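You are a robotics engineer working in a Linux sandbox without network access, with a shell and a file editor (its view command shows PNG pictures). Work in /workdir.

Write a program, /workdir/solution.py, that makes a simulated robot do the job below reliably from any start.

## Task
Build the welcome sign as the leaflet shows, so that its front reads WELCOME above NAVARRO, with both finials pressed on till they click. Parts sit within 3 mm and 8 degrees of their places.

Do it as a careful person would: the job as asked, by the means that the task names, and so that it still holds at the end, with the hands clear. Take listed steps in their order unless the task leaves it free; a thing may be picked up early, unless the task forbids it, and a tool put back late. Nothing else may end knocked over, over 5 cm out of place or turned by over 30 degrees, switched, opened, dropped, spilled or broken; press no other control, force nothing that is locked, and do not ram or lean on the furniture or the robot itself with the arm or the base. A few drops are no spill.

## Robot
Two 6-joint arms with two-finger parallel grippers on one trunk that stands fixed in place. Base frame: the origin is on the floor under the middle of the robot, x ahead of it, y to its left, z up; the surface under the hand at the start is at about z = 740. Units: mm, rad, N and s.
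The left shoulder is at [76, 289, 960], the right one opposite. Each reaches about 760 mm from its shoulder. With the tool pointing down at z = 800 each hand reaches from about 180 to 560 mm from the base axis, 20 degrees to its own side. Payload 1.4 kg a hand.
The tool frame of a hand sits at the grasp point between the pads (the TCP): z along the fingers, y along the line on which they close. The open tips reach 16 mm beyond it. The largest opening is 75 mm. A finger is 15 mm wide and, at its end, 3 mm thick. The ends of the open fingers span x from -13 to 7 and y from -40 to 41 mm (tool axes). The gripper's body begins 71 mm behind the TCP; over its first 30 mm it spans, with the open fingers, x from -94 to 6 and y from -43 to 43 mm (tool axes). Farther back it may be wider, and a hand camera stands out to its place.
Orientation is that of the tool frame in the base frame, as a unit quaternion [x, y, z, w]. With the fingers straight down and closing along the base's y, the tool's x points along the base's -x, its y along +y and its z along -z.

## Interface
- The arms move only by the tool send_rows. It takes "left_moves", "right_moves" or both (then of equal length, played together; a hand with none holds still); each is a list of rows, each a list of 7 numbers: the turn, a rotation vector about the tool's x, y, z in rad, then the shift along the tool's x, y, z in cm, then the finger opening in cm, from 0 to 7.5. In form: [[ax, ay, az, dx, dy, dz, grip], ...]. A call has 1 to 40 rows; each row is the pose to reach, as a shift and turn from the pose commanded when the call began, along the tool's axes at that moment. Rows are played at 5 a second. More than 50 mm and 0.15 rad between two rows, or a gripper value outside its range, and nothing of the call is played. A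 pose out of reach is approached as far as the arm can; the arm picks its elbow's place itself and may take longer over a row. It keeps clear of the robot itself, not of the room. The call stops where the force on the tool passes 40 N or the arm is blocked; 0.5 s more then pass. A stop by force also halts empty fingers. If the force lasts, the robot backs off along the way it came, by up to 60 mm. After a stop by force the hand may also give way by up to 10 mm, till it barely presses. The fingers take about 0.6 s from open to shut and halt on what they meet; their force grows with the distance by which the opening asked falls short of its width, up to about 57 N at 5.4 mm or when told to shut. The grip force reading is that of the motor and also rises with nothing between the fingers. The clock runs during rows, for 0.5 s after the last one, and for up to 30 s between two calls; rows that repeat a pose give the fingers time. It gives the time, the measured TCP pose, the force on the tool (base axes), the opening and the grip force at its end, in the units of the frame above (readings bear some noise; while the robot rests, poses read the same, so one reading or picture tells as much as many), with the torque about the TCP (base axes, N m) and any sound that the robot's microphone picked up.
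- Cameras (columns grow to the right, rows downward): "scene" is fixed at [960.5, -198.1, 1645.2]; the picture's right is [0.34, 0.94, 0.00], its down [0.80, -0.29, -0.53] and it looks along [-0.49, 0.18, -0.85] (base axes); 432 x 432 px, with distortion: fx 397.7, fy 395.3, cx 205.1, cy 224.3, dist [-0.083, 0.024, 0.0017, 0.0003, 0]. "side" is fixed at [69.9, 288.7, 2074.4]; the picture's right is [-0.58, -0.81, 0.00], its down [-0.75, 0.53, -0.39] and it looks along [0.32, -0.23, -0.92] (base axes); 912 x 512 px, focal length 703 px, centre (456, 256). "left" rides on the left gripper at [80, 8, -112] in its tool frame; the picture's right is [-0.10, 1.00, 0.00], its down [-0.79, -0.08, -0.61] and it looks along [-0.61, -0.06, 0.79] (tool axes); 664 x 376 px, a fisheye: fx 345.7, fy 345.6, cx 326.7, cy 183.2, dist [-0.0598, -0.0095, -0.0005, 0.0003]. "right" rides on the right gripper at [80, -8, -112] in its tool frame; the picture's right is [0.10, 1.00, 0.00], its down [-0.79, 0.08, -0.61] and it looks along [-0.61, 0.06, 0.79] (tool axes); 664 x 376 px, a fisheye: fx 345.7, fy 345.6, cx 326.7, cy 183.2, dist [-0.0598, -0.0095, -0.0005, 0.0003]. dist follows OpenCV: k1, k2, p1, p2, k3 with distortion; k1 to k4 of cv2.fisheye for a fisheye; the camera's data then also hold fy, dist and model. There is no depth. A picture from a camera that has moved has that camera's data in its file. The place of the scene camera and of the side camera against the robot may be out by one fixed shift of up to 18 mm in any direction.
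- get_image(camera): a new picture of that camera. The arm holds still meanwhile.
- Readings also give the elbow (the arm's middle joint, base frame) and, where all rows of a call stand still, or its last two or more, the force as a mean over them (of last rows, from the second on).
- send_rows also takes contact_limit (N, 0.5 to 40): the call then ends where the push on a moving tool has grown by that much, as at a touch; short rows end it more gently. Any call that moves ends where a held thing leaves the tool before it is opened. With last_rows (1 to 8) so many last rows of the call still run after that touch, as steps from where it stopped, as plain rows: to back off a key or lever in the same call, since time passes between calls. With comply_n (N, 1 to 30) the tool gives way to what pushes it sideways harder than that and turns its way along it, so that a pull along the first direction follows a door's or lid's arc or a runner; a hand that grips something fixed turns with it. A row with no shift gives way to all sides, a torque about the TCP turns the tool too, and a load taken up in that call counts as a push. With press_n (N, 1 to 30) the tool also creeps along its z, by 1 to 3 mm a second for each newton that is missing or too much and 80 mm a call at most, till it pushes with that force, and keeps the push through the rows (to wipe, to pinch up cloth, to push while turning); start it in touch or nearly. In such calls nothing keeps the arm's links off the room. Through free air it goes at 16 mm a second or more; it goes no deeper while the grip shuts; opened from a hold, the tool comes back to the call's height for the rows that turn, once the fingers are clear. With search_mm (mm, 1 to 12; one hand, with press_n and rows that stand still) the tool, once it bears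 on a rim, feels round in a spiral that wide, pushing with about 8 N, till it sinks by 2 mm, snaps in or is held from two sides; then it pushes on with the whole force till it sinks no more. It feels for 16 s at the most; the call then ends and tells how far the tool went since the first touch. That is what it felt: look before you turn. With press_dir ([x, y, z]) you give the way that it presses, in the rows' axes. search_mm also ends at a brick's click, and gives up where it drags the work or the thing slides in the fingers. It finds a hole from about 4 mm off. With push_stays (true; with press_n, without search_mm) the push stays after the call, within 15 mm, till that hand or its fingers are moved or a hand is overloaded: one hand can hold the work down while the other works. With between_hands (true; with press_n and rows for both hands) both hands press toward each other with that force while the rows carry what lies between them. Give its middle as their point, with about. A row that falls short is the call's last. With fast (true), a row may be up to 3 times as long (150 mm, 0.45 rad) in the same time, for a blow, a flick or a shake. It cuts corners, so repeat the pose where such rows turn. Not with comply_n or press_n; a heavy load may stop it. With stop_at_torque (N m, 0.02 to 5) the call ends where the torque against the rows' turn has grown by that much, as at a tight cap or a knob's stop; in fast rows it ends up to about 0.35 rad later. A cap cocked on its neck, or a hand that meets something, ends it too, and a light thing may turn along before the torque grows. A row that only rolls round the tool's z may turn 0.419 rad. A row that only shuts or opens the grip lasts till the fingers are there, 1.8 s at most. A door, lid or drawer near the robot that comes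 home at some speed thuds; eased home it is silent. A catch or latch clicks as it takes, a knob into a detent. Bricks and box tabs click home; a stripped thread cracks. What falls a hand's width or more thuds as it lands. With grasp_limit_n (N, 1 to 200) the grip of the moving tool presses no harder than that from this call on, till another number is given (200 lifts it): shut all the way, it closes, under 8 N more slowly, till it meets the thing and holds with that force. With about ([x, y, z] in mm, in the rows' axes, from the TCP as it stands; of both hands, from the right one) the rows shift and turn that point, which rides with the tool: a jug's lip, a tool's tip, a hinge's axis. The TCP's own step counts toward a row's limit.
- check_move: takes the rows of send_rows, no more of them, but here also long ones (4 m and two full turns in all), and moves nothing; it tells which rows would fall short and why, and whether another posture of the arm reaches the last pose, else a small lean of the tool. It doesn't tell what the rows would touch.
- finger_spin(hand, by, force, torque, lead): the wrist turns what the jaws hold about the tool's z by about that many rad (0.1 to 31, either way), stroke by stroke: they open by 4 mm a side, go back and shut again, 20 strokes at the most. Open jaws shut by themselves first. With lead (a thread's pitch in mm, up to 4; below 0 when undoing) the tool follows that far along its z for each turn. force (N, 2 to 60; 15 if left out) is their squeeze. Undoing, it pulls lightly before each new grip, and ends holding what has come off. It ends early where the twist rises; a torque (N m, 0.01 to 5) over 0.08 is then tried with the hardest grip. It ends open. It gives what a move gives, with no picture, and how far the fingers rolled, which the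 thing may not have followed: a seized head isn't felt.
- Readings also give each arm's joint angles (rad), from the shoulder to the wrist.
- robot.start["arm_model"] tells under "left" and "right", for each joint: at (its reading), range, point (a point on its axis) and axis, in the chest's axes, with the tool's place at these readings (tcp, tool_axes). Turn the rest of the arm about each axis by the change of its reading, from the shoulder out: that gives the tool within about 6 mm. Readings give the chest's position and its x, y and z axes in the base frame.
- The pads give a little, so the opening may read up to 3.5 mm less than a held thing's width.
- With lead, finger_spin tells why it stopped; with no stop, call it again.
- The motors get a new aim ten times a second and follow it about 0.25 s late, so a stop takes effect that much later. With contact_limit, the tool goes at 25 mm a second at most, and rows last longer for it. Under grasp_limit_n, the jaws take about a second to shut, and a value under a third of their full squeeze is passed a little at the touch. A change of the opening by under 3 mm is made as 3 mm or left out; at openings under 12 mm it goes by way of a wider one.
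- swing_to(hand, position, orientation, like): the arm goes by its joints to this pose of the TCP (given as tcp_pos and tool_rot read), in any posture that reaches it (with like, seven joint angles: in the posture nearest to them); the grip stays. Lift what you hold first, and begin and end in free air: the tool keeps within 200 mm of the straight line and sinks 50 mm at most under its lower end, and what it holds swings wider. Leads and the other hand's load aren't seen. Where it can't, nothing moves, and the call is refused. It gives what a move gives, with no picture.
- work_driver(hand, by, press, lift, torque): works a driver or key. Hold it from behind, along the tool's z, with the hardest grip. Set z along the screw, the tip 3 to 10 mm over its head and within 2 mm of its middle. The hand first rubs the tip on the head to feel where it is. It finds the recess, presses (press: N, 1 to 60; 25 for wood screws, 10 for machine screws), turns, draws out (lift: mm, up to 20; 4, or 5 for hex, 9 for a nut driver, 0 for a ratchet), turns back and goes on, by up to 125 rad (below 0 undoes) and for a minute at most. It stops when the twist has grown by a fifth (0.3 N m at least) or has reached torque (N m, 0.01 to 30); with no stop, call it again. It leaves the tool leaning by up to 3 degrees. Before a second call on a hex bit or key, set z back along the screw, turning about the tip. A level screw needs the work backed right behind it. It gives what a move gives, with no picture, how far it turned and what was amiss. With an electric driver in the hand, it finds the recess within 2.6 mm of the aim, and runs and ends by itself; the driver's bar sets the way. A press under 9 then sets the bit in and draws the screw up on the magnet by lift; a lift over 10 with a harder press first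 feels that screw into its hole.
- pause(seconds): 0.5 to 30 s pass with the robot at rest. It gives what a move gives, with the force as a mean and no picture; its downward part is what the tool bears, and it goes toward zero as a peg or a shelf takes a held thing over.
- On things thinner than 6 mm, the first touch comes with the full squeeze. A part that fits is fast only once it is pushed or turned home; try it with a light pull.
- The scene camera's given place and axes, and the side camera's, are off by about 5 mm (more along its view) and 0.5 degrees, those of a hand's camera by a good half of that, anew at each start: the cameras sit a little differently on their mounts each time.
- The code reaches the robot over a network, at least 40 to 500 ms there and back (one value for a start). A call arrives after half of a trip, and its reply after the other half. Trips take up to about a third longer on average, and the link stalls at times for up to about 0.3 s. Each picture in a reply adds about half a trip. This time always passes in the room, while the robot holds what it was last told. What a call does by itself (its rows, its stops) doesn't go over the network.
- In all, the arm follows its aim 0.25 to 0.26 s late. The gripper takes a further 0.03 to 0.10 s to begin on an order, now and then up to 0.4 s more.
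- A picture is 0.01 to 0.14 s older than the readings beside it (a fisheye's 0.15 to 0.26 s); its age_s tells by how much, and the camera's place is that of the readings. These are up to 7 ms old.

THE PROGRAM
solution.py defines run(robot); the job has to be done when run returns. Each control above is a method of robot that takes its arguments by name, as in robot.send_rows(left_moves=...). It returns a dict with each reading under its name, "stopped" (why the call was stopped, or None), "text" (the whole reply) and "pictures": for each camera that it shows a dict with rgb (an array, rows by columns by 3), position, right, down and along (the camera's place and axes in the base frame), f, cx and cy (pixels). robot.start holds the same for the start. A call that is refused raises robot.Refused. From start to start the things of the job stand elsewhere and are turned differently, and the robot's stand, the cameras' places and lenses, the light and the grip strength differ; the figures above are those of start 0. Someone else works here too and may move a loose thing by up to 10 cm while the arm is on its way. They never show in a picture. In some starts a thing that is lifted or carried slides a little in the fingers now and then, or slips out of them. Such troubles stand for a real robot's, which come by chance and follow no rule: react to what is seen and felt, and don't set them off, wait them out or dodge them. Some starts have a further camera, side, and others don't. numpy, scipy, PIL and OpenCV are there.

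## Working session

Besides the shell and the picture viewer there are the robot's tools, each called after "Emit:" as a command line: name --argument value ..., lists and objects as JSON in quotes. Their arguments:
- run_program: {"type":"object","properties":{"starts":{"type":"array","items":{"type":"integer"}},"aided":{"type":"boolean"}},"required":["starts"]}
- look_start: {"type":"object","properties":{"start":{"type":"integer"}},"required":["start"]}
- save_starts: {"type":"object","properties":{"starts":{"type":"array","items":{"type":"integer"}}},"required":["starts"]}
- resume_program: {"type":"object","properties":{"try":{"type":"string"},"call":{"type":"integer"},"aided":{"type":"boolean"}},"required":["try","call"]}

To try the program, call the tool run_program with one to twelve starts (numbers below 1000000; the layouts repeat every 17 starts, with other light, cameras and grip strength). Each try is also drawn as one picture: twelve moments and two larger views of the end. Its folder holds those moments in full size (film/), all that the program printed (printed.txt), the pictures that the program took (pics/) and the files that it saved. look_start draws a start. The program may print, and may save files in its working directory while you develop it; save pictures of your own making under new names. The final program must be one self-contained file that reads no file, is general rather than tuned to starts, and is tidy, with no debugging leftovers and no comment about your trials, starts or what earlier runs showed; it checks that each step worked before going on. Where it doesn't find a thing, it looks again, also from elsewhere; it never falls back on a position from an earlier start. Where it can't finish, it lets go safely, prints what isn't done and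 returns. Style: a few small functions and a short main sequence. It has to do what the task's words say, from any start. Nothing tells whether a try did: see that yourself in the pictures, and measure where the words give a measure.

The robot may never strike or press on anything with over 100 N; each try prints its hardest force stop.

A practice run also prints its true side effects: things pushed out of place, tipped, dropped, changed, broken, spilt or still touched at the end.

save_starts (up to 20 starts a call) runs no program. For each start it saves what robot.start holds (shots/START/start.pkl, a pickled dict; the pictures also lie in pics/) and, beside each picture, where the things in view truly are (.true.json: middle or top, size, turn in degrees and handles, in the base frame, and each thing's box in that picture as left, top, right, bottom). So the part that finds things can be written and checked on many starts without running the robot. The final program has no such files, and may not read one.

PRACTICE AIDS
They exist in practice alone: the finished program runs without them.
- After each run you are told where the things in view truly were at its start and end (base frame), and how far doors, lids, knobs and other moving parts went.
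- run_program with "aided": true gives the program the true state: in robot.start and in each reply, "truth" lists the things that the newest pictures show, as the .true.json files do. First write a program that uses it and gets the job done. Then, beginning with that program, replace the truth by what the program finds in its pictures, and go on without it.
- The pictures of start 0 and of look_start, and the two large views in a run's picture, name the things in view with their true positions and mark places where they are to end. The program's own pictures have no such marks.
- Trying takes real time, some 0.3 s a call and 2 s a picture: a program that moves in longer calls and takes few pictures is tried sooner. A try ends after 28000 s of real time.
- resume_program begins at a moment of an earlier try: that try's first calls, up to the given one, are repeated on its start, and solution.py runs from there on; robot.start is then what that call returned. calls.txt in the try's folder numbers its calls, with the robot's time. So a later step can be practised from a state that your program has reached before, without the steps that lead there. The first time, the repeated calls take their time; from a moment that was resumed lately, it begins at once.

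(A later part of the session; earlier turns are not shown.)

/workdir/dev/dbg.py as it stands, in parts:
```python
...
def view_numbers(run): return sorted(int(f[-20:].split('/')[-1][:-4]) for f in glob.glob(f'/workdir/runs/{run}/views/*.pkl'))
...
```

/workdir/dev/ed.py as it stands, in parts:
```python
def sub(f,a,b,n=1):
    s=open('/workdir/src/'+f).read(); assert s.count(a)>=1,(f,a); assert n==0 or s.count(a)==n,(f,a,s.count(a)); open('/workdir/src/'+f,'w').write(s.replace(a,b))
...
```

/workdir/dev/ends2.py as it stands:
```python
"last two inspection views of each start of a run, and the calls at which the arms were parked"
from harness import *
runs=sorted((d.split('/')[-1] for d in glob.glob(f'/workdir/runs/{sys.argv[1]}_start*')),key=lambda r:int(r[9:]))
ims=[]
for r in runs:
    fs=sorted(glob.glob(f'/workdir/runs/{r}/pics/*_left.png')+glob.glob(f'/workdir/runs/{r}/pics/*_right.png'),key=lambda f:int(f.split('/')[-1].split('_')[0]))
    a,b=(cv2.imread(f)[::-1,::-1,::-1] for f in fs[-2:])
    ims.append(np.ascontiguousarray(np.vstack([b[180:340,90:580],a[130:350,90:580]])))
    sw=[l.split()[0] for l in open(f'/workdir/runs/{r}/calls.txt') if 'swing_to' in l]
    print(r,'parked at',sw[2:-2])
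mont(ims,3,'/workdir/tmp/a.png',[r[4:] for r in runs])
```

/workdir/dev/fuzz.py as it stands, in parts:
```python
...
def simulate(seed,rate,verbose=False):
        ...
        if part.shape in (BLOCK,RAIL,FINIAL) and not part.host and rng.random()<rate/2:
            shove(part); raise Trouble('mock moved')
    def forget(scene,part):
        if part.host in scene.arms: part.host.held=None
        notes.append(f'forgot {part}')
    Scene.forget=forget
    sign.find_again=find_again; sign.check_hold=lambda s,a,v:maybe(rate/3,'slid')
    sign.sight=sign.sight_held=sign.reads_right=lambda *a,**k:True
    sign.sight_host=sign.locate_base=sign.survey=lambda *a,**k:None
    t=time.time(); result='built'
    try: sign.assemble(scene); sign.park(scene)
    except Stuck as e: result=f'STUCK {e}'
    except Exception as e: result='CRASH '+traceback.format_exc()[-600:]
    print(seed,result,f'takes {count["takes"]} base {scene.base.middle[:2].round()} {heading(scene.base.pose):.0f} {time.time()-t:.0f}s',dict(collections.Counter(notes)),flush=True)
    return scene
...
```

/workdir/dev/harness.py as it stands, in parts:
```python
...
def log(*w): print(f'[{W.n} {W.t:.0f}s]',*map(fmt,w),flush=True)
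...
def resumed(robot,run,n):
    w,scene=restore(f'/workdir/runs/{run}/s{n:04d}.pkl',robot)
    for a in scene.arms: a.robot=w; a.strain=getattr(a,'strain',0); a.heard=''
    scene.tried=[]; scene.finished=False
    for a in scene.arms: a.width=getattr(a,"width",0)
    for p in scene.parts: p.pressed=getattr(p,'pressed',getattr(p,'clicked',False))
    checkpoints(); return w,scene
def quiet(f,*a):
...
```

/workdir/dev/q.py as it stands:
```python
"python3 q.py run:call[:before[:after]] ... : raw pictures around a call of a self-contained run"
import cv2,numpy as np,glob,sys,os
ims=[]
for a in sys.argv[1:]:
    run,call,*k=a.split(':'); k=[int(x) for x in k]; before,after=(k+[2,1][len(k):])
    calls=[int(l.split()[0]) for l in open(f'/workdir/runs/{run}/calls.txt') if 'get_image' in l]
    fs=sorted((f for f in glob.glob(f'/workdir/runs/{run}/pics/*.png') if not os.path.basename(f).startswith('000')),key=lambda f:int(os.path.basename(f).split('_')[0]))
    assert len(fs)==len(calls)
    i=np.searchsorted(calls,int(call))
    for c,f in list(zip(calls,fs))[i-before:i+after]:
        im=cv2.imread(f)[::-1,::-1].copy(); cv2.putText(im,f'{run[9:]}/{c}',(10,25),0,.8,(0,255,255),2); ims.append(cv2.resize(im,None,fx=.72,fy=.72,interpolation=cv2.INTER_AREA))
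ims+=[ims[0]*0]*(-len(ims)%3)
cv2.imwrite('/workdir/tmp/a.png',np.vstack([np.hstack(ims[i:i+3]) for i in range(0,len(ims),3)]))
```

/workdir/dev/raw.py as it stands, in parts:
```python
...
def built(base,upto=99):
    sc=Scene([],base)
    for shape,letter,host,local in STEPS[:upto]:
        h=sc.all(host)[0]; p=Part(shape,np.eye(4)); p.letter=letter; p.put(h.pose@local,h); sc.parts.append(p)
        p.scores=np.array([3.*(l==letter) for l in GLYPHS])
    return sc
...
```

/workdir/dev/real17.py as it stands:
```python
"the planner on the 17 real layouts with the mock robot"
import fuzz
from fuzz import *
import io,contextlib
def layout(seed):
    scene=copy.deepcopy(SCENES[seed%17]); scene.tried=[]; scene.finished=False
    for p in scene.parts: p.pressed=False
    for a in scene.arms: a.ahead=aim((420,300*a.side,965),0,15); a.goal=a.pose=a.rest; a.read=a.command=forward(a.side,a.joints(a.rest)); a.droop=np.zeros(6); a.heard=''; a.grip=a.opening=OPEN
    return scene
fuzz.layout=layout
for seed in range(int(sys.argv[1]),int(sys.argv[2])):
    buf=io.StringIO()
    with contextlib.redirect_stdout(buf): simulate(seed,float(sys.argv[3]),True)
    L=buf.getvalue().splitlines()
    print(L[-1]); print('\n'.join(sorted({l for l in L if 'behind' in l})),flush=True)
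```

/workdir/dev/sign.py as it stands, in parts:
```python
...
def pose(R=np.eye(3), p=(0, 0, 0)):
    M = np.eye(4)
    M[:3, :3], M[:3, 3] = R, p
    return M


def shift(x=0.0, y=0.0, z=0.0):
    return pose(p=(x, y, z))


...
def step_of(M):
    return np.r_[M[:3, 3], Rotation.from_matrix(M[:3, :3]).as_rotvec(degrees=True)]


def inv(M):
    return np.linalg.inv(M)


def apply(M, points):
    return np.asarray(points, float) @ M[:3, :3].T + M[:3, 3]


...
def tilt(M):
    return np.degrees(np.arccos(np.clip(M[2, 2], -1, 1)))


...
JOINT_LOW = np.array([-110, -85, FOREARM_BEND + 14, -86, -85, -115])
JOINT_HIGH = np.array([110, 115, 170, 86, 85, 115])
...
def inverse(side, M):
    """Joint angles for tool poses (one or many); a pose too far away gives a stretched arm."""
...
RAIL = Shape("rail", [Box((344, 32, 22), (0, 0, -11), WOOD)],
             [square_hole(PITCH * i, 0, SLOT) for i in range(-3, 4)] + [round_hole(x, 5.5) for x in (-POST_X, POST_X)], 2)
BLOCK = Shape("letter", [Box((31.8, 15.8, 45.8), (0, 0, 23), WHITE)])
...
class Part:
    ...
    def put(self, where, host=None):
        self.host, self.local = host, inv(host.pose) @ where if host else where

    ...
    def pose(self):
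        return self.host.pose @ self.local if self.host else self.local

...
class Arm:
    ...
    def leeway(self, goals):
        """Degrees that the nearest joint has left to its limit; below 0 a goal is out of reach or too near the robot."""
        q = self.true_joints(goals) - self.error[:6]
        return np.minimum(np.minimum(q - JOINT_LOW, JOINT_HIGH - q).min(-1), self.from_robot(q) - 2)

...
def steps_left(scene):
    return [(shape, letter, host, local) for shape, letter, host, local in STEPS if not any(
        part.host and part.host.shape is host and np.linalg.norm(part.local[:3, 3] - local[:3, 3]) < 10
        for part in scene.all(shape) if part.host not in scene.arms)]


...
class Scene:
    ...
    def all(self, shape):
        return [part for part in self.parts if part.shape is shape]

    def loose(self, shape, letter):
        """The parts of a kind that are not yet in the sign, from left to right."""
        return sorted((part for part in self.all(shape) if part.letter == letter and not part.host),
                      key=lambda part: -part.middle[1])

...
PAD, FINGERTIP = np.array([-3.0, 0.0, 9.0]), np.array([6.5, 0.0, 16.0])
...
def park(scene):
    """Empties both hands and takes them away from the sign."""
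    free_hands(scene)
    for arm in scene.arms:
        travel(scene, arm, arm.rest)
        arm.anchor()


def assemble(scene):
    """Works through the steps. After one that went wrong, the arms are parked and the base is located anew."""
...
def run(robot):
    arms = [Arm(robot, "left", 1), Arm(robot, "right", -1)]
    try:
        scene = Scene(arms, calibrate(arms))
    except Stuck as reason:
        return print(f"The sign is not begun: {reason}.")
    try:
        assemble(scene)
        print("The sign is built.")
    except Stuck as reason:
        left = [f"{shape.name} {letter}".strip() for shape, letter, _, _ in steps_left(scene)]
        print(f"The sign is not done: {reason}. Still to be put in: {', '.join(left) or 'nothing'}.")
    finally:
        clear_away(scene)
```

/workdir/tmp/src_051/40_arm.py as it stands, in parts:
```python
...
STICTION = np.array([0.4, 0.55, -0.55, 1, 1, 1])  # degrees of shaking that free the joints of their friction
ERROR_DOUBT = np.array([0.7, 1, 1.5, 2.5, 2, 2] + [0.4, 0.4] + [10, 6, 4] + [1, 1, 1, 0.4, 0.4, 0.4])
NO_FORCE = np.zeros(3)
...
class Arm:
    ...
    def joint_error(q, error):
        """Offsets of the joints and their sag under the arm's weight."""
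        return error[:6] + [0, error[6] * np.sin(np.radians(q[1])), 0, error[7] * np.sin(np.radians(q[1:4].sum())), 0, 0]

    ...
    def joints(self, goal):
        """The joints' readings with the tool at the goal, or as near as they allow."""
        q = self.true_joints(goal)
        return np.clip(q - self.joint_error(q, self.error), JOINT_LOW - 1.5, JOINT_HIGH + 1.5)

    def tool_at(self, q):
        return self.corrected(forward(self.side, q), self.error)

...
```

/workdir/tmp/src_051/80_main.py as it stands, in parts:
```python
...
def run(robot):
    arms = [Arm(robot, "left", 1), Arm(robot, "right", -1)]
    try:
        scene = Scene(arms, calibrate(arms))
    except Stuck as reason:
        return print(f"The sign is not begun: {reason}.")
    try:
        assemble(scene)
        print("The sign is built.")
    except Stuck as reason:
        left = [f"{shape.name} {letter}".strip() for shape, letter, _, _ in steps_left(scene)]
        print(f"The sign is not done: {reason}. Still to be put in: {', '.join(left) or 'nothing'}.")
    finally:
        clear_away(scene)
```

View /workdir/tmp/a.png

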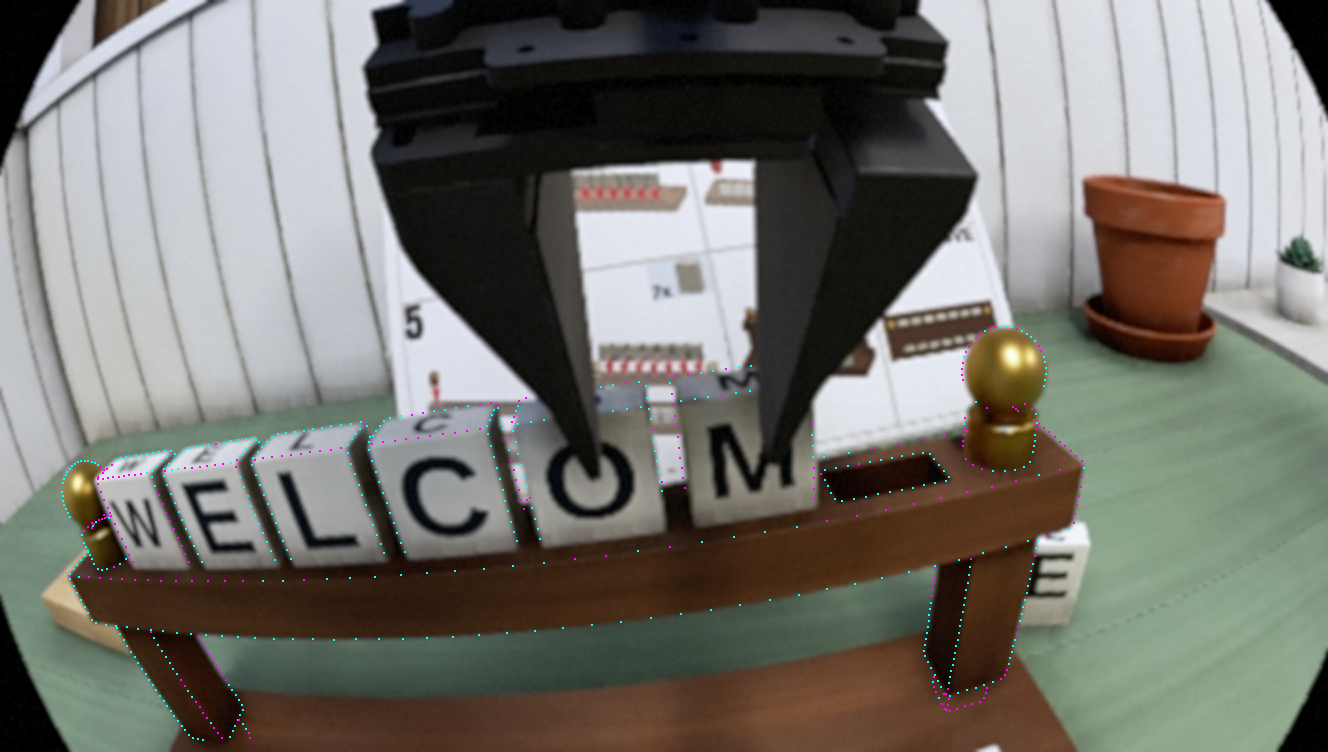

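```bash
cd /workdir/dev; sed -n 452,472p ../runs/045_start94/log.txt | cut -c1-170; cat > t99.py <<'E'
"where the hand is in the view after letting go, against the block"
from raw import *
runs=[d.split('/')[-1] for p in ('039','040','044','045','053') for d in sorted(glob.glob(f'/workdir/runs/{p}_*'))]; out=[]
for run in runs:
    cs=sorted(glob.glob(f'/workdir/runs/{run}/s0*.pkl')); prev=None; ns=view_numbers(run)
    for c in cs:
        n,sc=pickle.load(open(c,'rb')); left=steps_left(sc)
        if prev is not None and len(left)==len(prev)-1 and prev[0][0] is BLOCK:
            _,letter,kind,local=prev[0]; host=sc.all(kind)[0]; k=max(m for m in ns if m<=n)
            d=pickle.load(open(f'/workdir/runs/{run}/views/{k:03d}.pkl','rb')); tool=d['camera']@inv(d['mount']); arm=[a for a in sc.arms if a.name==d['name']][0]
            t=inv(host.pose@local)@tool; out.append((run,k,letter,kind.name,d['name'],apply(t,PAD).round(0),round(180-tilt(t)),round(float(arm.leeway(arm.goal))),inverse(arm.side,d['read']).round()))
        prev=left
P=np.array([o[5] for o in out]); print(np.percentile(P,[0,1,5,50,95,99,100],axis=0))
for o in out:
    if o[5][2]<55 or abs(o[5][0])>7 or abs(o[5][1])>9 or o[7]<4: print(o)
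E
python3 t99.py
```

```text
[486 1193s]    sits letter O [ 0.45 -0.21 -0.03  0.5   0.13  0.8 ]
[486 1193s] == advance 2
[486 1193s] take letter M left [481.5 247.4 739.7]/-100.5/0.1 lean 35.06 final True
[489 1207s]    settled [-0.84 -1.1  -0.87] [ 0.03 -0.13 -0.05 -0.01  0.03  0.14]
[490 1207s]    sight letter M [-8.45  0.08 -1.41  0.19 -0.06 -0.1 ] 0.77 70
[491 1210s]    at grip [ 1.58  0.3   0.73 -0.18  0.12  0.05]
[492 1212s]    gripped 31.20 [ 1.51  0.2   0.66 -0.19  0.12  0.05]
[494 1214s]    sight letter M [-0.22 -1.01  0.09  1.1   0.06 -0.06] 0.77 48
[494 1214s]    reads letter M M 0.48
[496 1222s]    sight letter M [ 0.01  1.42 -1.5  -0.72  0.02  0.03] 0.84 50
[496 1222s]    sight rail [ 0.09 -1.09  2.51  0.16 -0.22  0.78] 0.61 501
[496 1222s]    miss [ 2.78 -1.2   2.83 -0.71  0.27 -0.88]
[497 1226s]    settled [0.5  0.51 0.43] [-0.03 -0.09  0.   -0.01 -0.09  0.05]
[498 1226s]    sight letter M [-0.04  0.22 -0.2  -0.51  0.02 -0.03] 0.88 50
[498 1226s]    sight rail [-0.4  -0.45  2.22  0.35 -0.28 -0.13] 0.62 520
[498 1226s]    miss [ 0.62  0.44 -0.75 -1.01  0.14 -0.05]
[499 1236s]    seated? [ 1.26  0.25 -2.61 -0.03 -0.03 -0.02]
[503 1242s]    sight rail [ 4.22  4.51  5.02  0.46 -0.37 -0.61] 0.68 654
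[503 1242s]    sight letter M [ 0.75  0.12 -0.14 -0.04 -0.15 -0.53] 0.78 32
[503 1242s]    sits letter M [ 0.75  0.12 -0.14 -0.04 -0.15 -0.53]
[503 1242s] == advance 1
[[-15.   -17.    46.  ]
 [ -2.    -5.    74.  ]
 [ -1.    -4.    74.15]
 [  1.    -1.    77.  ]
 [  3.     2.    84.  ]
 [  3.     3.    86.  ]
 [332.    67.   153.  ]]
('039_start59', 549, 'M', 'rail', 'left', array([ 1.,  1., 83.]), 32, 3, array([-46.,  57.,  31.,  64.,  24., -45.]))
('039_start60', 428, 'L', 'rail', 'right', array([ 2.,  0., 89.]), 32, 1, array([ 42.,  58.,  29.,  66., -20.,  35.]))
('040_start65', 489, 'L', 'rail', 'right', array([ 2.,  1., 83.]), 37, 2, array([ 47.,  59.,  31.,  64., -28.,  39.]))
('040_start66', 419, 'W', 'rail', 'right', array([  2., -10.,  78.]), 43, 34, array([ 50.,  44.,  62.,  43., -32.,  38.]))
('040_start68', 385, 'W', 'rail', 'right', array([-0., -0., 85.]), 35, 2, array([ 51.,  59.,  29.,  61., -21.,  35.]))
('040_start69', 798, 'M', 'rail', 'left', array([ 1.,  1., 83.]), 31, 1, array([-44.,  60.,  28.,  70.,  22., -40.]))
('044_start72', 224, 'R', 'base', 'right', array([332.,  67., 153.]), 6, 6, array([-15.,  43.,  61.,  80.,  -4., -29.]))
('044_start83', 421, 'W', 'rail', 'right', array([ 1., -3., 80.]), 33, -2, array([ 47.,  60.,  27.,  69., -24.,  40.]))
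('045_start94', 503, 'M', 'rail', 'left', array([-15., -17.,  46.]), 31, -6, array([-44.,  65.,  24.,  68.,  24., -45.]))
```

```bash
cd /workdir/dev; cat > /tmp/e.py <<'E'
import sys; sys.path.insert(0,'/workdir/dev')
from ed import *
sub('40_arm.py','''        return np.clip(q - self.joint_error(q, self.error), JOINT_LOW - 1.5, JOINT_HIGH + 1.5)
''','''        q = q - self.joint_error(q, self.error)
        overstretched = max(JOINT_LOW[2] - 1.5 - q[2], 0)
        return np.clip(q + overstretched * FOLDING, JOINT_LOW - 1.5, JOINT_HIGH + 1.5)
''')
sub('40_arm.py','''ERROR_DOUBT =''','''FOLDING = np.array([0, -0.49, 1, -0.51, 0, 0])  # bends the elbow of a stretched arm and leaves the tool nearly in place
ERROR_DOUBT =''')
sub('80_main.py','''    except Stuck as reason:
        left =''','''    except Exception as reason:  # whatever ends the job early, what is left of it is reported
        left =''')
E
python3 /tmp/e.py; ./build.sh; grep -n "\.joints(" ../src/*.py | cut -c1-150; sed -n 60,140p ../src/45_calibrate.py
cat > /tmp/t.py <<'E'
import sys; sys.path.insert(0,'/workdir/dev')
from harness import *
n,sc=pickle.load(open('/workdir/runs/045_start94/s0503.pkl','rb')); a=sc.arms[0]
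for dz in (-40,-20,-10,0,10,20,40):
    g=shift(z=dz)@a.goal; print(dz,a.leeway(g).round(1),(a.tool_at(a.joints(g))-g)[:3,3],step_of(inv(g)@a.tool_at(a.joints(g)))[3:])
E
python3 /tmp/t.py
```

```text
../src/40_arm.py:145:        angles = [self.joints(blend(self.goal, goal, share)) for share in eased(row_count(self.goal, goal, pace))]
../src/40_arm.py:152:        corners = np.array([self.joints(stop) for stop in stops])
../src/40_arm.py:167:            give = self.give(self.joints(goal), force, lever)
../src/40_arm.py:168:            angles += [self.joints(blend(start, goal, t)) + strain + (give - strain) * t
../src/40_arm.py:185:            self.droop = np.clip(self.droop + 0.65 * (self.joints(goal) - inverse(self.side, self.read)), -2.5, 2.5)
../src/40_arm.py:191:        self.play([self.joints(self.goal)] * 4)
    if len(sights) < 5:
        raise Trouble("too few views show the sign's base")
    return sights


def calibrate_mount(arm, views):
    """Finds where the camera sits against the fingers."""
    fits = [(view, Fit([view], Fingers(), view.tool, (4, 4, 4, 0, 0, 0))) for view in views]
    shifts = [(inv(view.tool) @ fit.pose)[:3, 3] for view, fit in fits if fit.good(0.6)]
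    if shifts:
        arm.mount = shift(*-np.median(shifts, axis=0)) @ arm.mount


def calibrate_joints(arms, sights):
    """Finds the errors of both arms' joints that make all their views agree, and returns the pose of the base."""
    first, doubt = sights[0][0][1], np.r_[ERROR_DOUBT, ERROR_DOUBT]

    def base_at(x):
        return shift(x[-3], x[-2], TABLE + 26) @ turn(z=x[-1])

    def misfits(x):
        tools = [(base_at(x) @ inv(base) @ view.camera @ inv(arm.mount), arm.corrected(view.read, error))
                 for arm, seen, error in zip(arms, sights, np.split(x[:-3], 2)) for view, base in seen]
        return np.array([step_of(inv(by_sight) @ by_joints) for by_sight, by_joints in tools])

    x = np.r_[0 * doubt, first[:2, 3], heading(first)]
    for loss in ("linear", "soft_l1"):
        x = least_squares(lambda x: np.r_[(misfits(x) / [1, 1, 1, 0.2, 0.2, 0.2]).ravel(), x[:-3] / doubt],
                          x, loss=loss, f_scale=1.5, x_scale=np.r_[doubt, 3, 3, 1], max_nfev=8).x
    log("calibration", len(sights[0]), len(sights[1]), np.median(np.abs(misfits(x)), 0), np.abs(misfits(x)).max(0), x[:6], x[17:23])
    if np.percentile(np.linalg.norm(misfits(x)[:, :3], axis=1), 80) > 3:
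        raise Trouble("the views of the sign's base do not agree")
    for arm, error in zip(arms, np.split(x[:-3], 2)):
        arm.error = error
        arm.note(arm.reply)
        arm.goal = arm.corrected(arm.command, error)
    return base_at(x)


def calibrate(arms):
    """Calibrates both arms on the base, with other views each time that it fails, and returns the pose of the base."""
    for _ in range(5):
        try:
            for arm in arms:
                arm.anchor()
                arm.swing(arm.rest)
            sights = [calibration_views(arm) for arm in arms]
            for arm, seen in zip(arms, sights):
                calibrate_mount(arm, [view for view, _ in seen])
            return calibrate_joints(arms, sights)
        except Trouble as trouble:
            log("TROUBLE", trouble)
            reason = trouble
    raise Stuck(reason)
-40 13.2 [-0.01  0.01  0.  ] [-0.  0.  0.]
-20 6.3 [-0.01  0.01  0.  ] [-0.  0.  0.]
-10 1.4 [-0.01  0.01  0.  ] [-0.  0.  0.]
0 -6.5 [-1.43  1.37 -0.7 ] [ 0. -0. -0.]
10 -14.8 [-4.03  3.87 -2.14] [ 0. -0. -0.]
20 -14.8 [-6.68  6.4  -3.93] [ 0. -0. -0.]
40 -14.8 [-12.14  11.64  -8.08] [ 0.   -0.01 -0.  ]
```

```bash
cd /workdir/dev
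grep -n "== advance" ../runs/053_start119/log.txt | tail -12; grep -n "== advance" ../runs/053_start130/log.txt | tail -3
cat > phantom.py <<'E'
import sys; sys.path.insert(0,'/workdir/dev')
from harness import *
def go(robot):
    import glob
    n=int(open('/workdir/tmp/n').read())
    w,scene=resumed(robot,'053_start119',n)
    shape,letter,kind,local=steps_left(scene)[0]; assert letter=='L'
    rail=scene.all(RAIL)[0]; L=scene.loose(BLOCK,'L')[0]; C=scene.loose(BLOCK,'C')[0]
    C.scores,L.scores=L.scores*3,L.scores*0; C.put(rail.pose@local,rail); C.letter='L'; L.letter='C'
    log('phantom L; the real L is called C; the real C is unknown')
    assemble(scene); 
    log('first end'); c=[b for b in scene.all(BLOCK) if b.letter=='C'][0]
    old=sign.sits_at; c.put(c.pose); scene.finished=False
    def once(part,seat): sign.sits_at=old; return False
    sign.sits_at=once
    assemble(scene); park(scene); print('The sign is built.')
def run(robot): quiet(go,robot)
E
(python3 real17.py 0 17 0.05 > ../tmp/real17.txt 2>&1 &)
```

```text
296:[327 720s] == advance 8
308:[338 743s] == advance 8
330:[359 790s] == advance 7
341:[369 812s] == advance 7
365:[388 856s] == advance 6
384:[405 900s] == advance 5
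403:[422 942s] == advance 4
422:[439 989s] == advance 3
441:[456 1032s] == advance 2
452:[471 1072s] == advance 2
475:[490 1125s] == advance 1
494:[506 1163s] == advance 0
477:[491 1196s] == advance 2
496:[508 1246s] == advance 1
515:[524 1288s] == advance 0
```

```bash
cd /workdir; echo 405 > tmp/n; cp dev/phantom.py solution.py
```

```text
(no output)
```

Emit:
resume_program --try "053_start119" --call 405

```text
start 119: the program ran to its end; ended at 1477 s after 249 calls; force stops 0; side effects: none; picture: runs/056_start119/film.png
truly, at the start (base frame, mm): sign base middle [576.0, 4.0, 753.0], turned -97.0 degrees; sign post middle [619.0, 319.0, 808.0], turned -104.0 degrees; sign post middle [602.0, 251.0, 808.0], turned -104.0 degrees; letter rail middle [365.0, -38.0, 751.0], turned -82.0 degrees; letter block middle [603.0, -322.0, 763.0], turned -83.0 degrees; letter block middle [514.0, 339.0, 763.0], turned -91.0 degrees; letter block middle [373.0, -401.0, 763.0], turned -73.0 degrees; letter block middle [320.0, 264.0, 763.0], turned -58.0 degrees; letter block middle [454.0, -175.0, 763.0], turned -63.0 degrees; letter block middle [503.0, 218.0, 763.0], turned -69.0 degrees; letter block middle [463.0, -269.0, 763.0], turned -80.0 degrees; letter block middle [464.0, 428.0, 763.0], turned -89.0 degrees; letter block middle [513.0, -247.0, 763.0], turned -61.0 degrees; letter block middle [375.0, 314.0, 763.0], turned -112.0 degrees; letter block middle [495.0, 284.0, 763.0], turned -103.0 degrees; letter block middle [583.0, -238.0, 763.0], turned -108.0 degrees
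truly, at the end (base frame, mm): sign base middle [453.0, 1.0, 753.0], turned -79.0 degrees; sign post middle [458.0, 154.0, 808.0], turned -79.0 degrees; sign post middle [515.0, -140.0, 808.0], turned -169.0 degrees; letter rail middle [487.0, 6.0, 843.0], turned -79.0 degrees; letter block middle [464.0, 118.0, 865.0], turned -78.0 degrees; letter block middle [472.0, 81.0, 865.0], turned -79.0 degrees; letter block middle [479.0, 44.0, 865.0], turned -81.0 degrees; letter block middle [487.0, 6.0, 865.0], turned -80.0 degrees; letter block middle [442.0, -118.0, 777.0], turned -79.0 degrees; letter block middle [501.0, -68.0, 865.0], turned -79.0 degrees; letter block middle [508.0, -105.0, 865.0], turned -79.0 degrees; letter block middle [398.0, 106.0, 777.0], turned -80.0 degrees; letter block middle [420.0, -6.0, 777.0], turned -80.0 degrees; letter block middle [413.0, 32.0, 777.0], turned -79.0 degrees; letter block middle [406.0, 69.0, 777.0], turned -81.0 degrees; letter block middle [435.0, -80.0, 777.0], turned -79.0 degrees
[409 910s] TROUBLE the C reads L from close by
[650 1463s]    reads letter C C 0.56
The sign is built.
```

```bash
cd /workdir; cp dev/final_solution.py solution.py
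grep -n "TROUBLE\|lost\|found\|take \|first end\|== adv" runs/056_start119/log.txt | cut -c1-140; cat tmp/real17.txt | grep -v '^$' | cut -c1-170; pgrep -af real17
```

```text
2:[405 0s] == advance 4
3:[405 0s] take letter C right [ 362.4 -400.2  739.9]/-71.6/0.3 lean 24.79 final True
6:[409 910s] lost letter L [474.3  47.6 841.4]/-79.3/0.5
7:[409 910s] TROUBLE the C reads L from close by
22:[503 1070s] found letter [311.7 268.1 739.9]/-59.0/0.2 0.96
23:[503 1070s] == advance 5
24:[503 1070s] take letter L right [ 365.3 -399.9  739.1]/-72.4/1.2 lean 31.24 final True
42:[520 1112s] == advance 4
43:[520 1112s] take letter C left [311.7 268.1 739.9]/-59.0/0.2 lean 20.00 final True
66:[540 1165s] == advance 3
67:[540 1165s] take letter O right [ 492.9 -351.   739.9]/-50.1/0.1 lean 25.02 final True
85:[557 1208s] == advance 2
86:[557 1208s] take letter M left [497.9 221.3 739.5]/-69.3/0.4 lean 0.42 final False
96:[572 1246s] == advance 2
97:[572 1246s] take letter M right [317.1 181.  739.9]/-12.0/0.0 lean 25.00 final True
117:[591 1300s] == advance 1
118:[591 1300s] take letter E right [ 456.3 -267.5  739.8]/-80.0/0.1 lean 25.09 final True
140:[609 1342s] == advance 0
197:[614 1360s] first end
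198:[614 1360s] == advance 1
199:[614 1360s] take letter C left [482.1   9.9 841.9]/-79.6/0.4 lean 22.65 final False
209:[628 1402s] == advance 1
210:[628 1402s] take letter C left [349.7 -29.6 739.9]/-74.0/0.0 lean 25.00 final True
228:[644 1439s] == advance 0
 takes 3 base [440.   0.] -80 2s {}
 takes 3 base [440.  -0.] -90 1s {}
 takes 3 base [440.   0.] -90 1s {}
 takes 2 base [440. -20.] -100 1s {}
 takes 1 base [427. -17.] -93 0s {}
 takes 3 base [440.  20.] -100 1s {}
 takes 3 base [440.  80.] -90 2s {}
 takes 3 base [440.  -0.] -90 1s {}
 takes 3 base [440.  -0.] -90 1s {}
 takes 2 base [460.   0.] -90 1s {}
 takes 4 base [440.  -0.] -90 2s {}
 takes 1 base [471. -72.] -90 0s {}
 takes 3 base [440. -20.] -90 1s {}
 takes 1 base [484.  96.] -90 1s {}
 takes 3 base [440.  40.] -90 1s {}
 takes 2 base [440. -20.] -90 1s {}
 takes 4 base [440.  -0.] -90 2s {}
```

View /workdir/runs/056_start119/film.png

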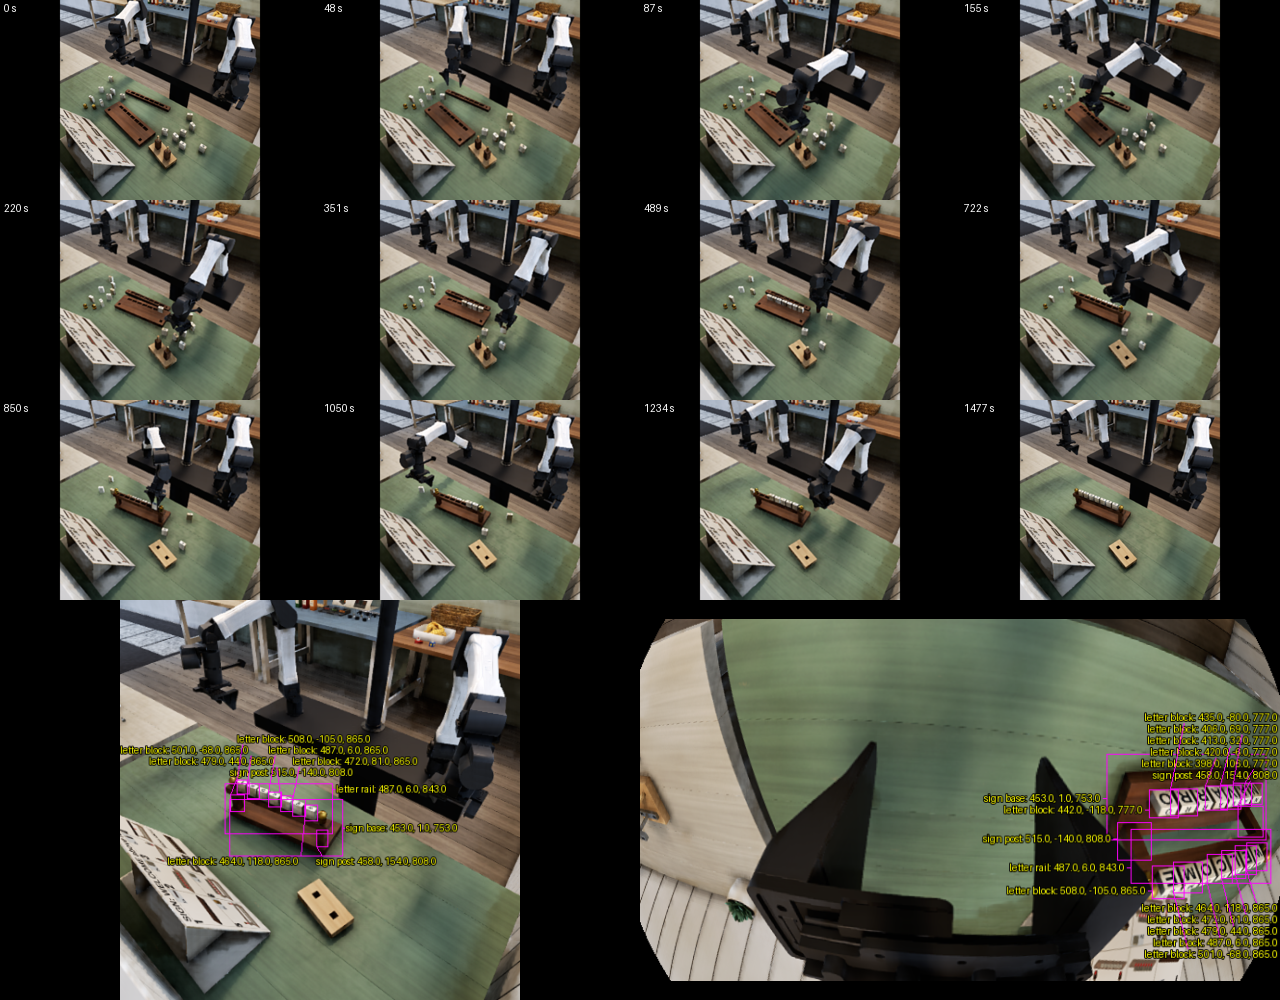

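```bash
cd /workdir/dev; sed -i 's/    sign.sight_host=sign.locate_base=sign.survey=lambda \*a,\*\*k:None/    sign.sight_host=sign.locate_base=sign.survey=sign.letter_rise=lambda *a,**k:None/' fuzz.py; (python3 real17.py 0 9 0.05 > ../tmp/r1.txt 2>&1 & python3 real17.py 9 17 0.05 > ../tmp/r2.txt 2>&1; wait); cat ../tmp/r1.txt ../tmp/r2.txt | grep -v '^$' | cut -c1-170
```

```text
0 built takes 26 base [440.   0.] -80 26s {}
1 built takes 28 base [440.  -0.] -90 26s {}
2 built takes 27 base [440.   0.] -90 24s {}
3 built takes 29 base [440. -20.] -100 27s {}
4 built takes 28 base [427. -17.] -93 25s {}
5 built takes 29 base [440.  20.] -100 35s {}
6 built takes 32 base [440.  80.] -90 41s {}
7 built takes 27 base [440.  -0.] -90 24s {}
8 built takes 29 base [440.  -0.] -90 36s {}
9 built takes 25 base [460.   0.] -90 23s {}
10 built takes 29 base [440.  -0.] -90 31s {}
11 built takes 27 base [471. -72.] -90 32s {}
12 built takes 27 base [440. -20.] -90 27s {}
13 built takes 30 base [484.  96.] -90 35s {}
14 built takes 33 base [440.  40.] -90 38s {}
15 built takes 31 base [440. -20.] -90 31s {}
16 built takes 29 base [440.  -0.] -90 32s {}
```

```bash
cd /workdir/dev; (python3 fuzz.py 3000 24 > ../tmp/f1.txt 2>&1 &); python3 ends2.py 055; python3 q.py 054_start133:214:2:1 054_start134:386:2:1 054_start136:300:2:1 054_start139:304:2:1
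```

```text
055_start142 parked at ['289', '291', '562', '564', '599', '601', '624', '626', '687', '689']
055_start143 parked at []
055_start144 parked at []
055_start145 parked at []
055_start146 parked at ['337', '339']
055_start147 parked at ['284', '286']
055_start148 parked at []
055_start149 parked at ['381', '383']
```

View /workdir/tmp/a.png

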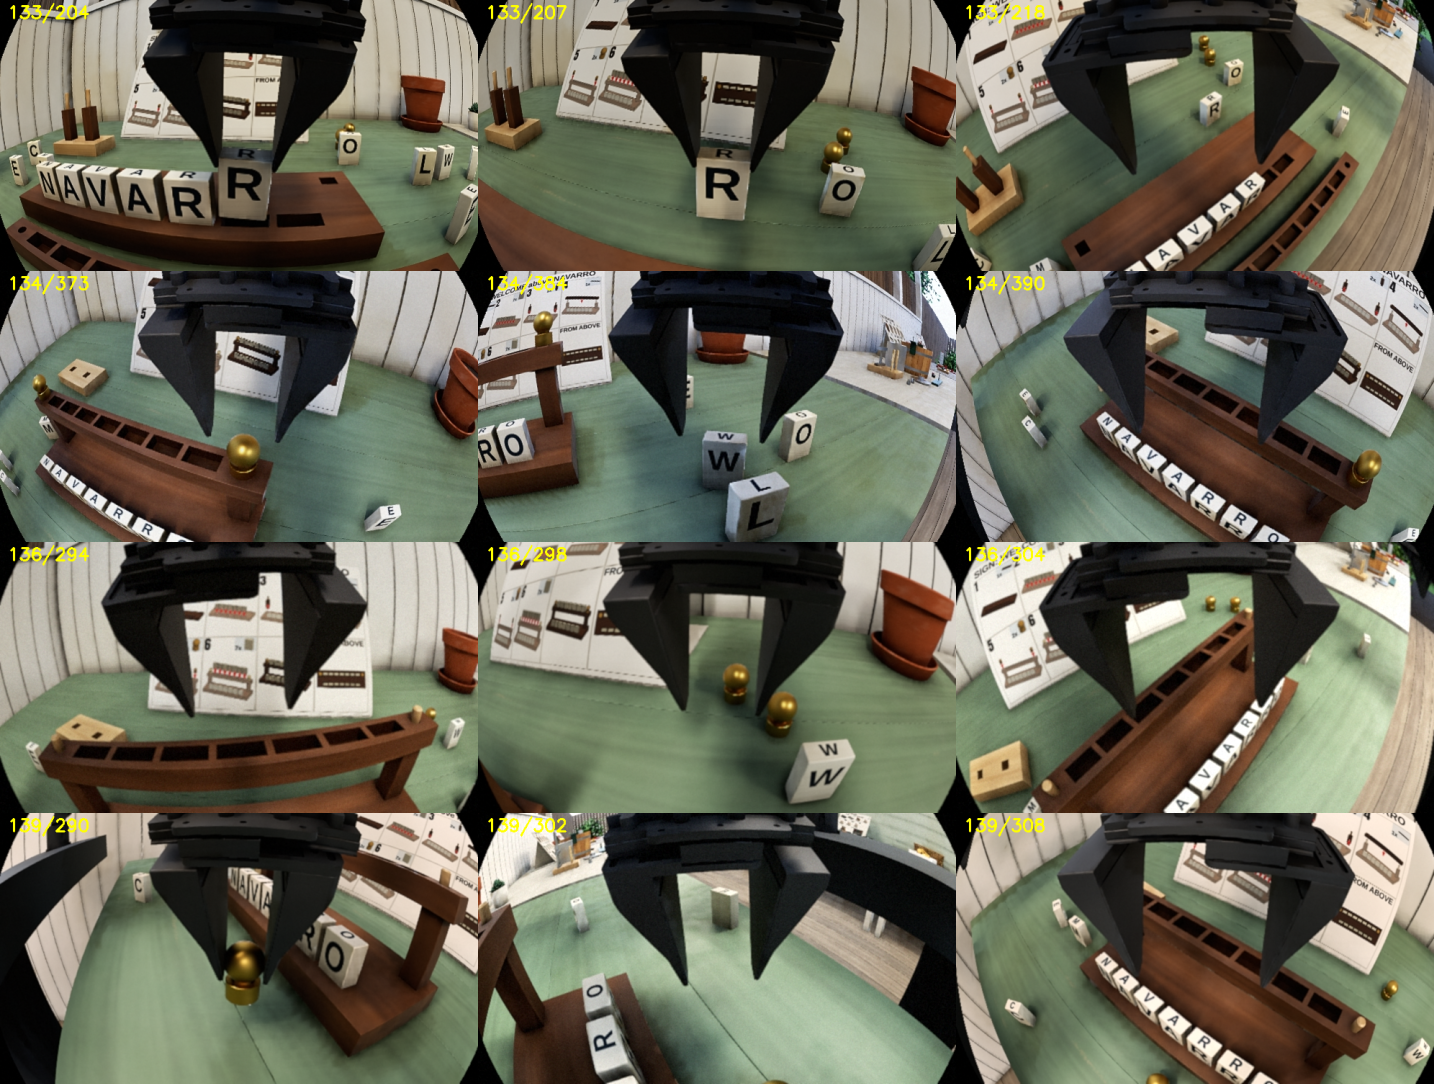

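```bash
cd /workdir/dev; sed -n 184,214p ../runs/054_start133/calls.txt | tr '\n' ';'; python3 q.py 054_start133:205:6:0 055_start142:289:3:0 055_start146:337:3:0 055_start147:284:3:0 055_start149:381:3:0
```

```text
184 435.9 s send_rows;185 436.3 s get_image;186 440.7 s send_rows;187 441.1 s get_image;188 450.1 s send_rows;189 452.2 s send_rows;190 454.3 s send_rows;191 456.6 s send_rows;192 457.0 s get_image;193 462.2 s send_rows;194 465.5 s send_rows;195 468.8 s send_rows;196 469.2 s get_image;197 472.8 s send_rows;198 474.7 s send_rows;199 476.6 s send_rows;200 477.0 s get_image;201 480.7 s send_rows;202 481.1 s get_image;203 485.7 s send_rows;204 486.1 s get_image;205 488.2 s send_rows;206 492.9 s send_rows;207 493.3 s get_image;208 497.2 s send_rows;209 500.4 s send_rows;210 502.5 s send_rows;211 504.4 s send_rows;212 506.8 s send_rows;213 508.1 s send_rows;214 509.2 s swing_to;
```

View /workdir/tmp/a.png

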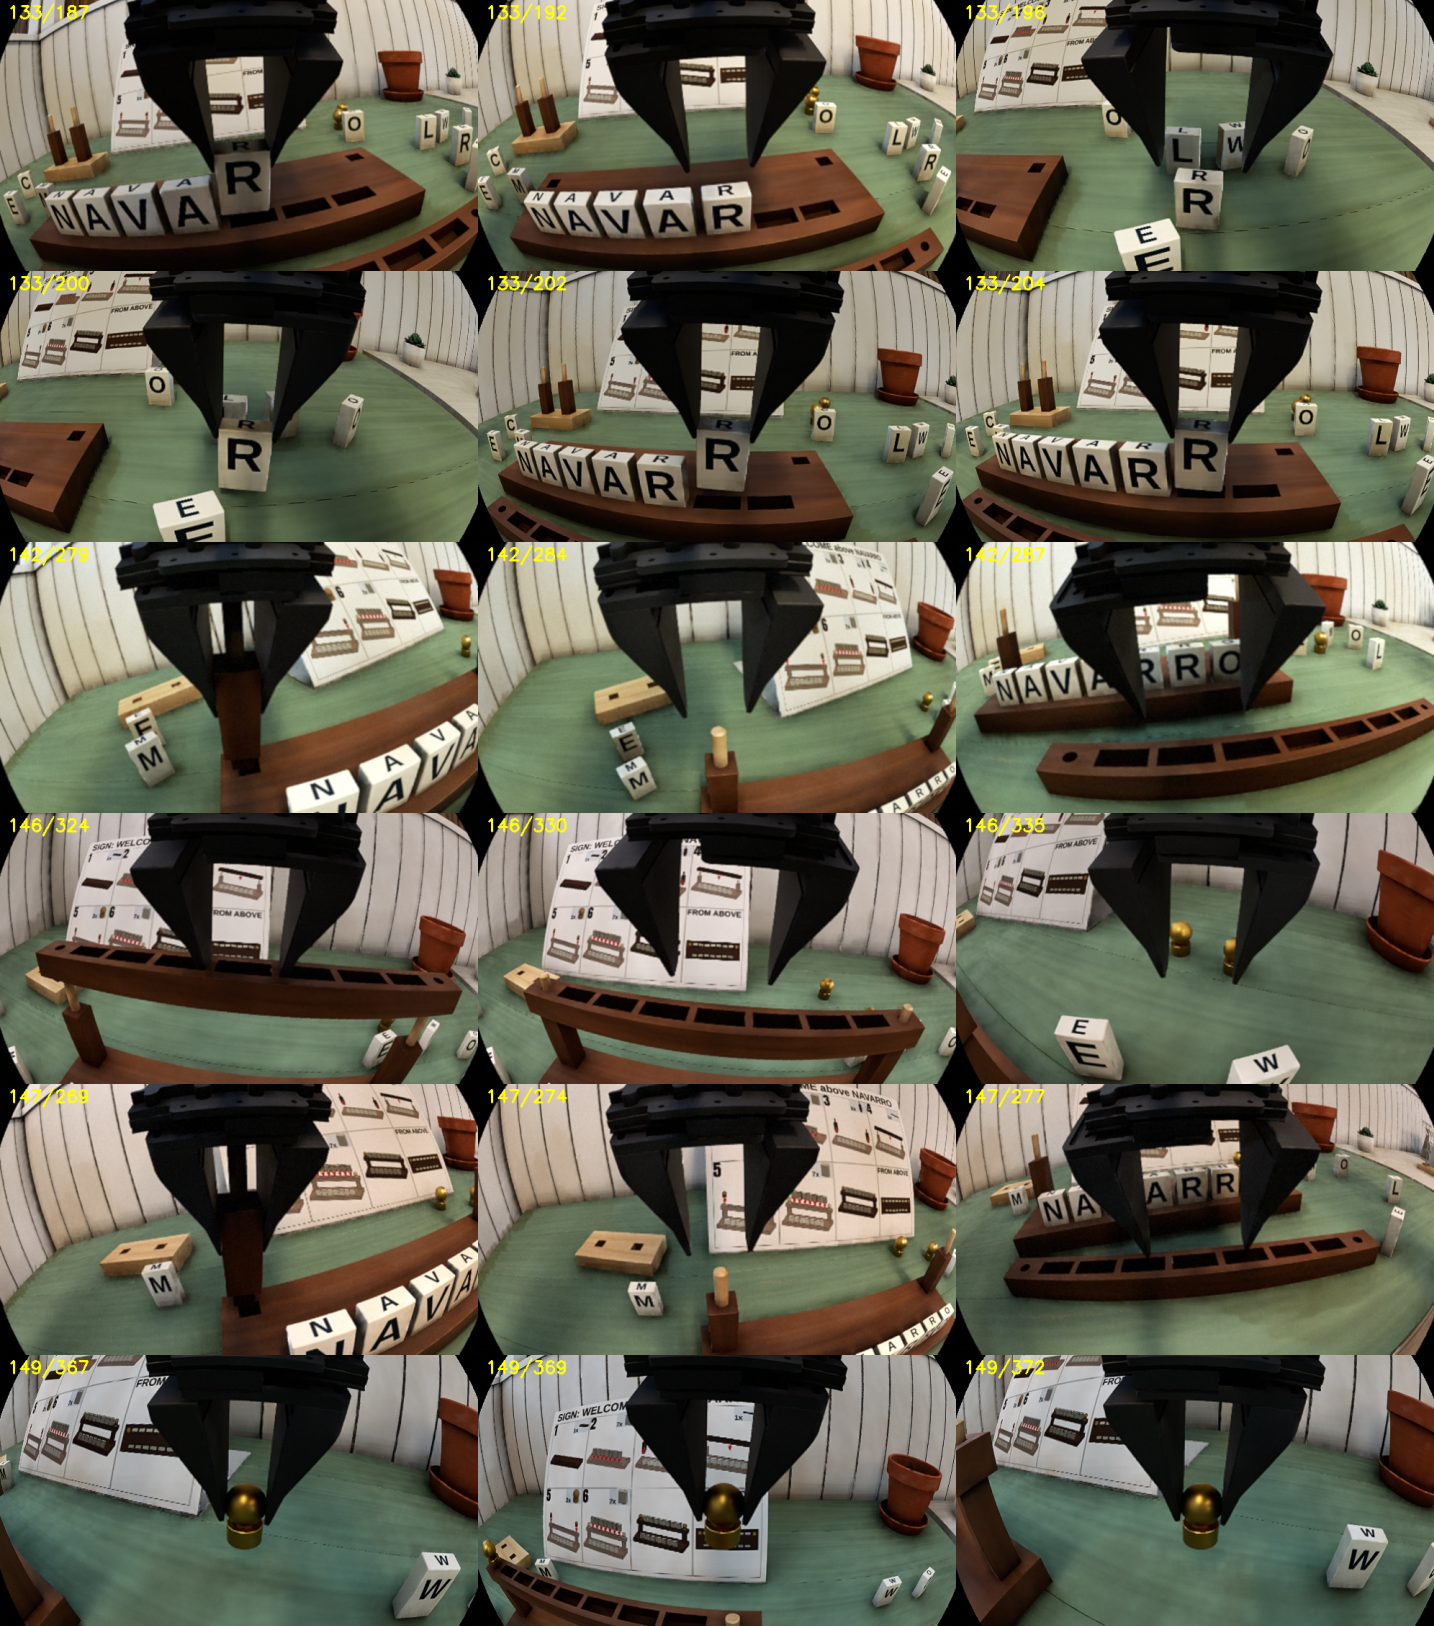

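```bash
cd /workdir/dev; sleep 420; cat ../tmp/f1.txt | cut -c1-170; python3 unused.py; awk 'length>125' final_solution.py; grep -n "open(\|truth\|import \|print(" final_solution.py; cp final_solution.py ../solution.py; cp final_solution.py ../tmp/final_057.py; cp -r ../src ../tmp/src_057
```

```text
3000 built takes 27 base [460.  -0.] -100 26s {}
3001 built takes 29 base [440.  40.] -90 35s {}
3002 built takes 30 base [409.  60.] -85 40s {}
3003 built takes 30 base [417. 125.] -89 41s {}
3004 built takes 29 base [440.  60.] -90 34s {}
3005 built takes 32 base [440.   0.] -90 56s {}
3006 built takes 28 base [440.  -0.] -90 25s {}
3007 built takes 30 base [440. -20.] -90 34s {}
3008 built takes 30 base [440.  -0.] -90 36s {}
3009 built takes 30 base [440.   0.] -90 32s {}
3010 built takes 28 base [440.  -0.] -90 21s {}
3011 built takes 34 base [440.   0.] -90 30s {}
3012 built takes 29 base [440.   0.] -90 17s {}
def run
arg edges eye
124 2140
[(35, '__init__'), (26, 'advance'), (25, 'survey'), (23, 'calibrate_joints'), (22, 'travel'), (22, 'take'), (22, 'find_again'), (21, 'search'), (21, 'put_down'), (21, '__init__')]
7:import contextlib
8:import copy
9:import functools
10:import itertools
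12:import cv2
13:import numpy as np
14:from scipy.optimize import least_squares, linear_sum_assignment
15:from scipy.spatial.transform import Rotation
2132:        return print(f"The sign is not begun: {reason}.")
2135:        print("The sign is built.")
2138:        print(f"The sign is not done: {reason}. Still to be put in: {', '.join(left) or 'nothing'}.")
```

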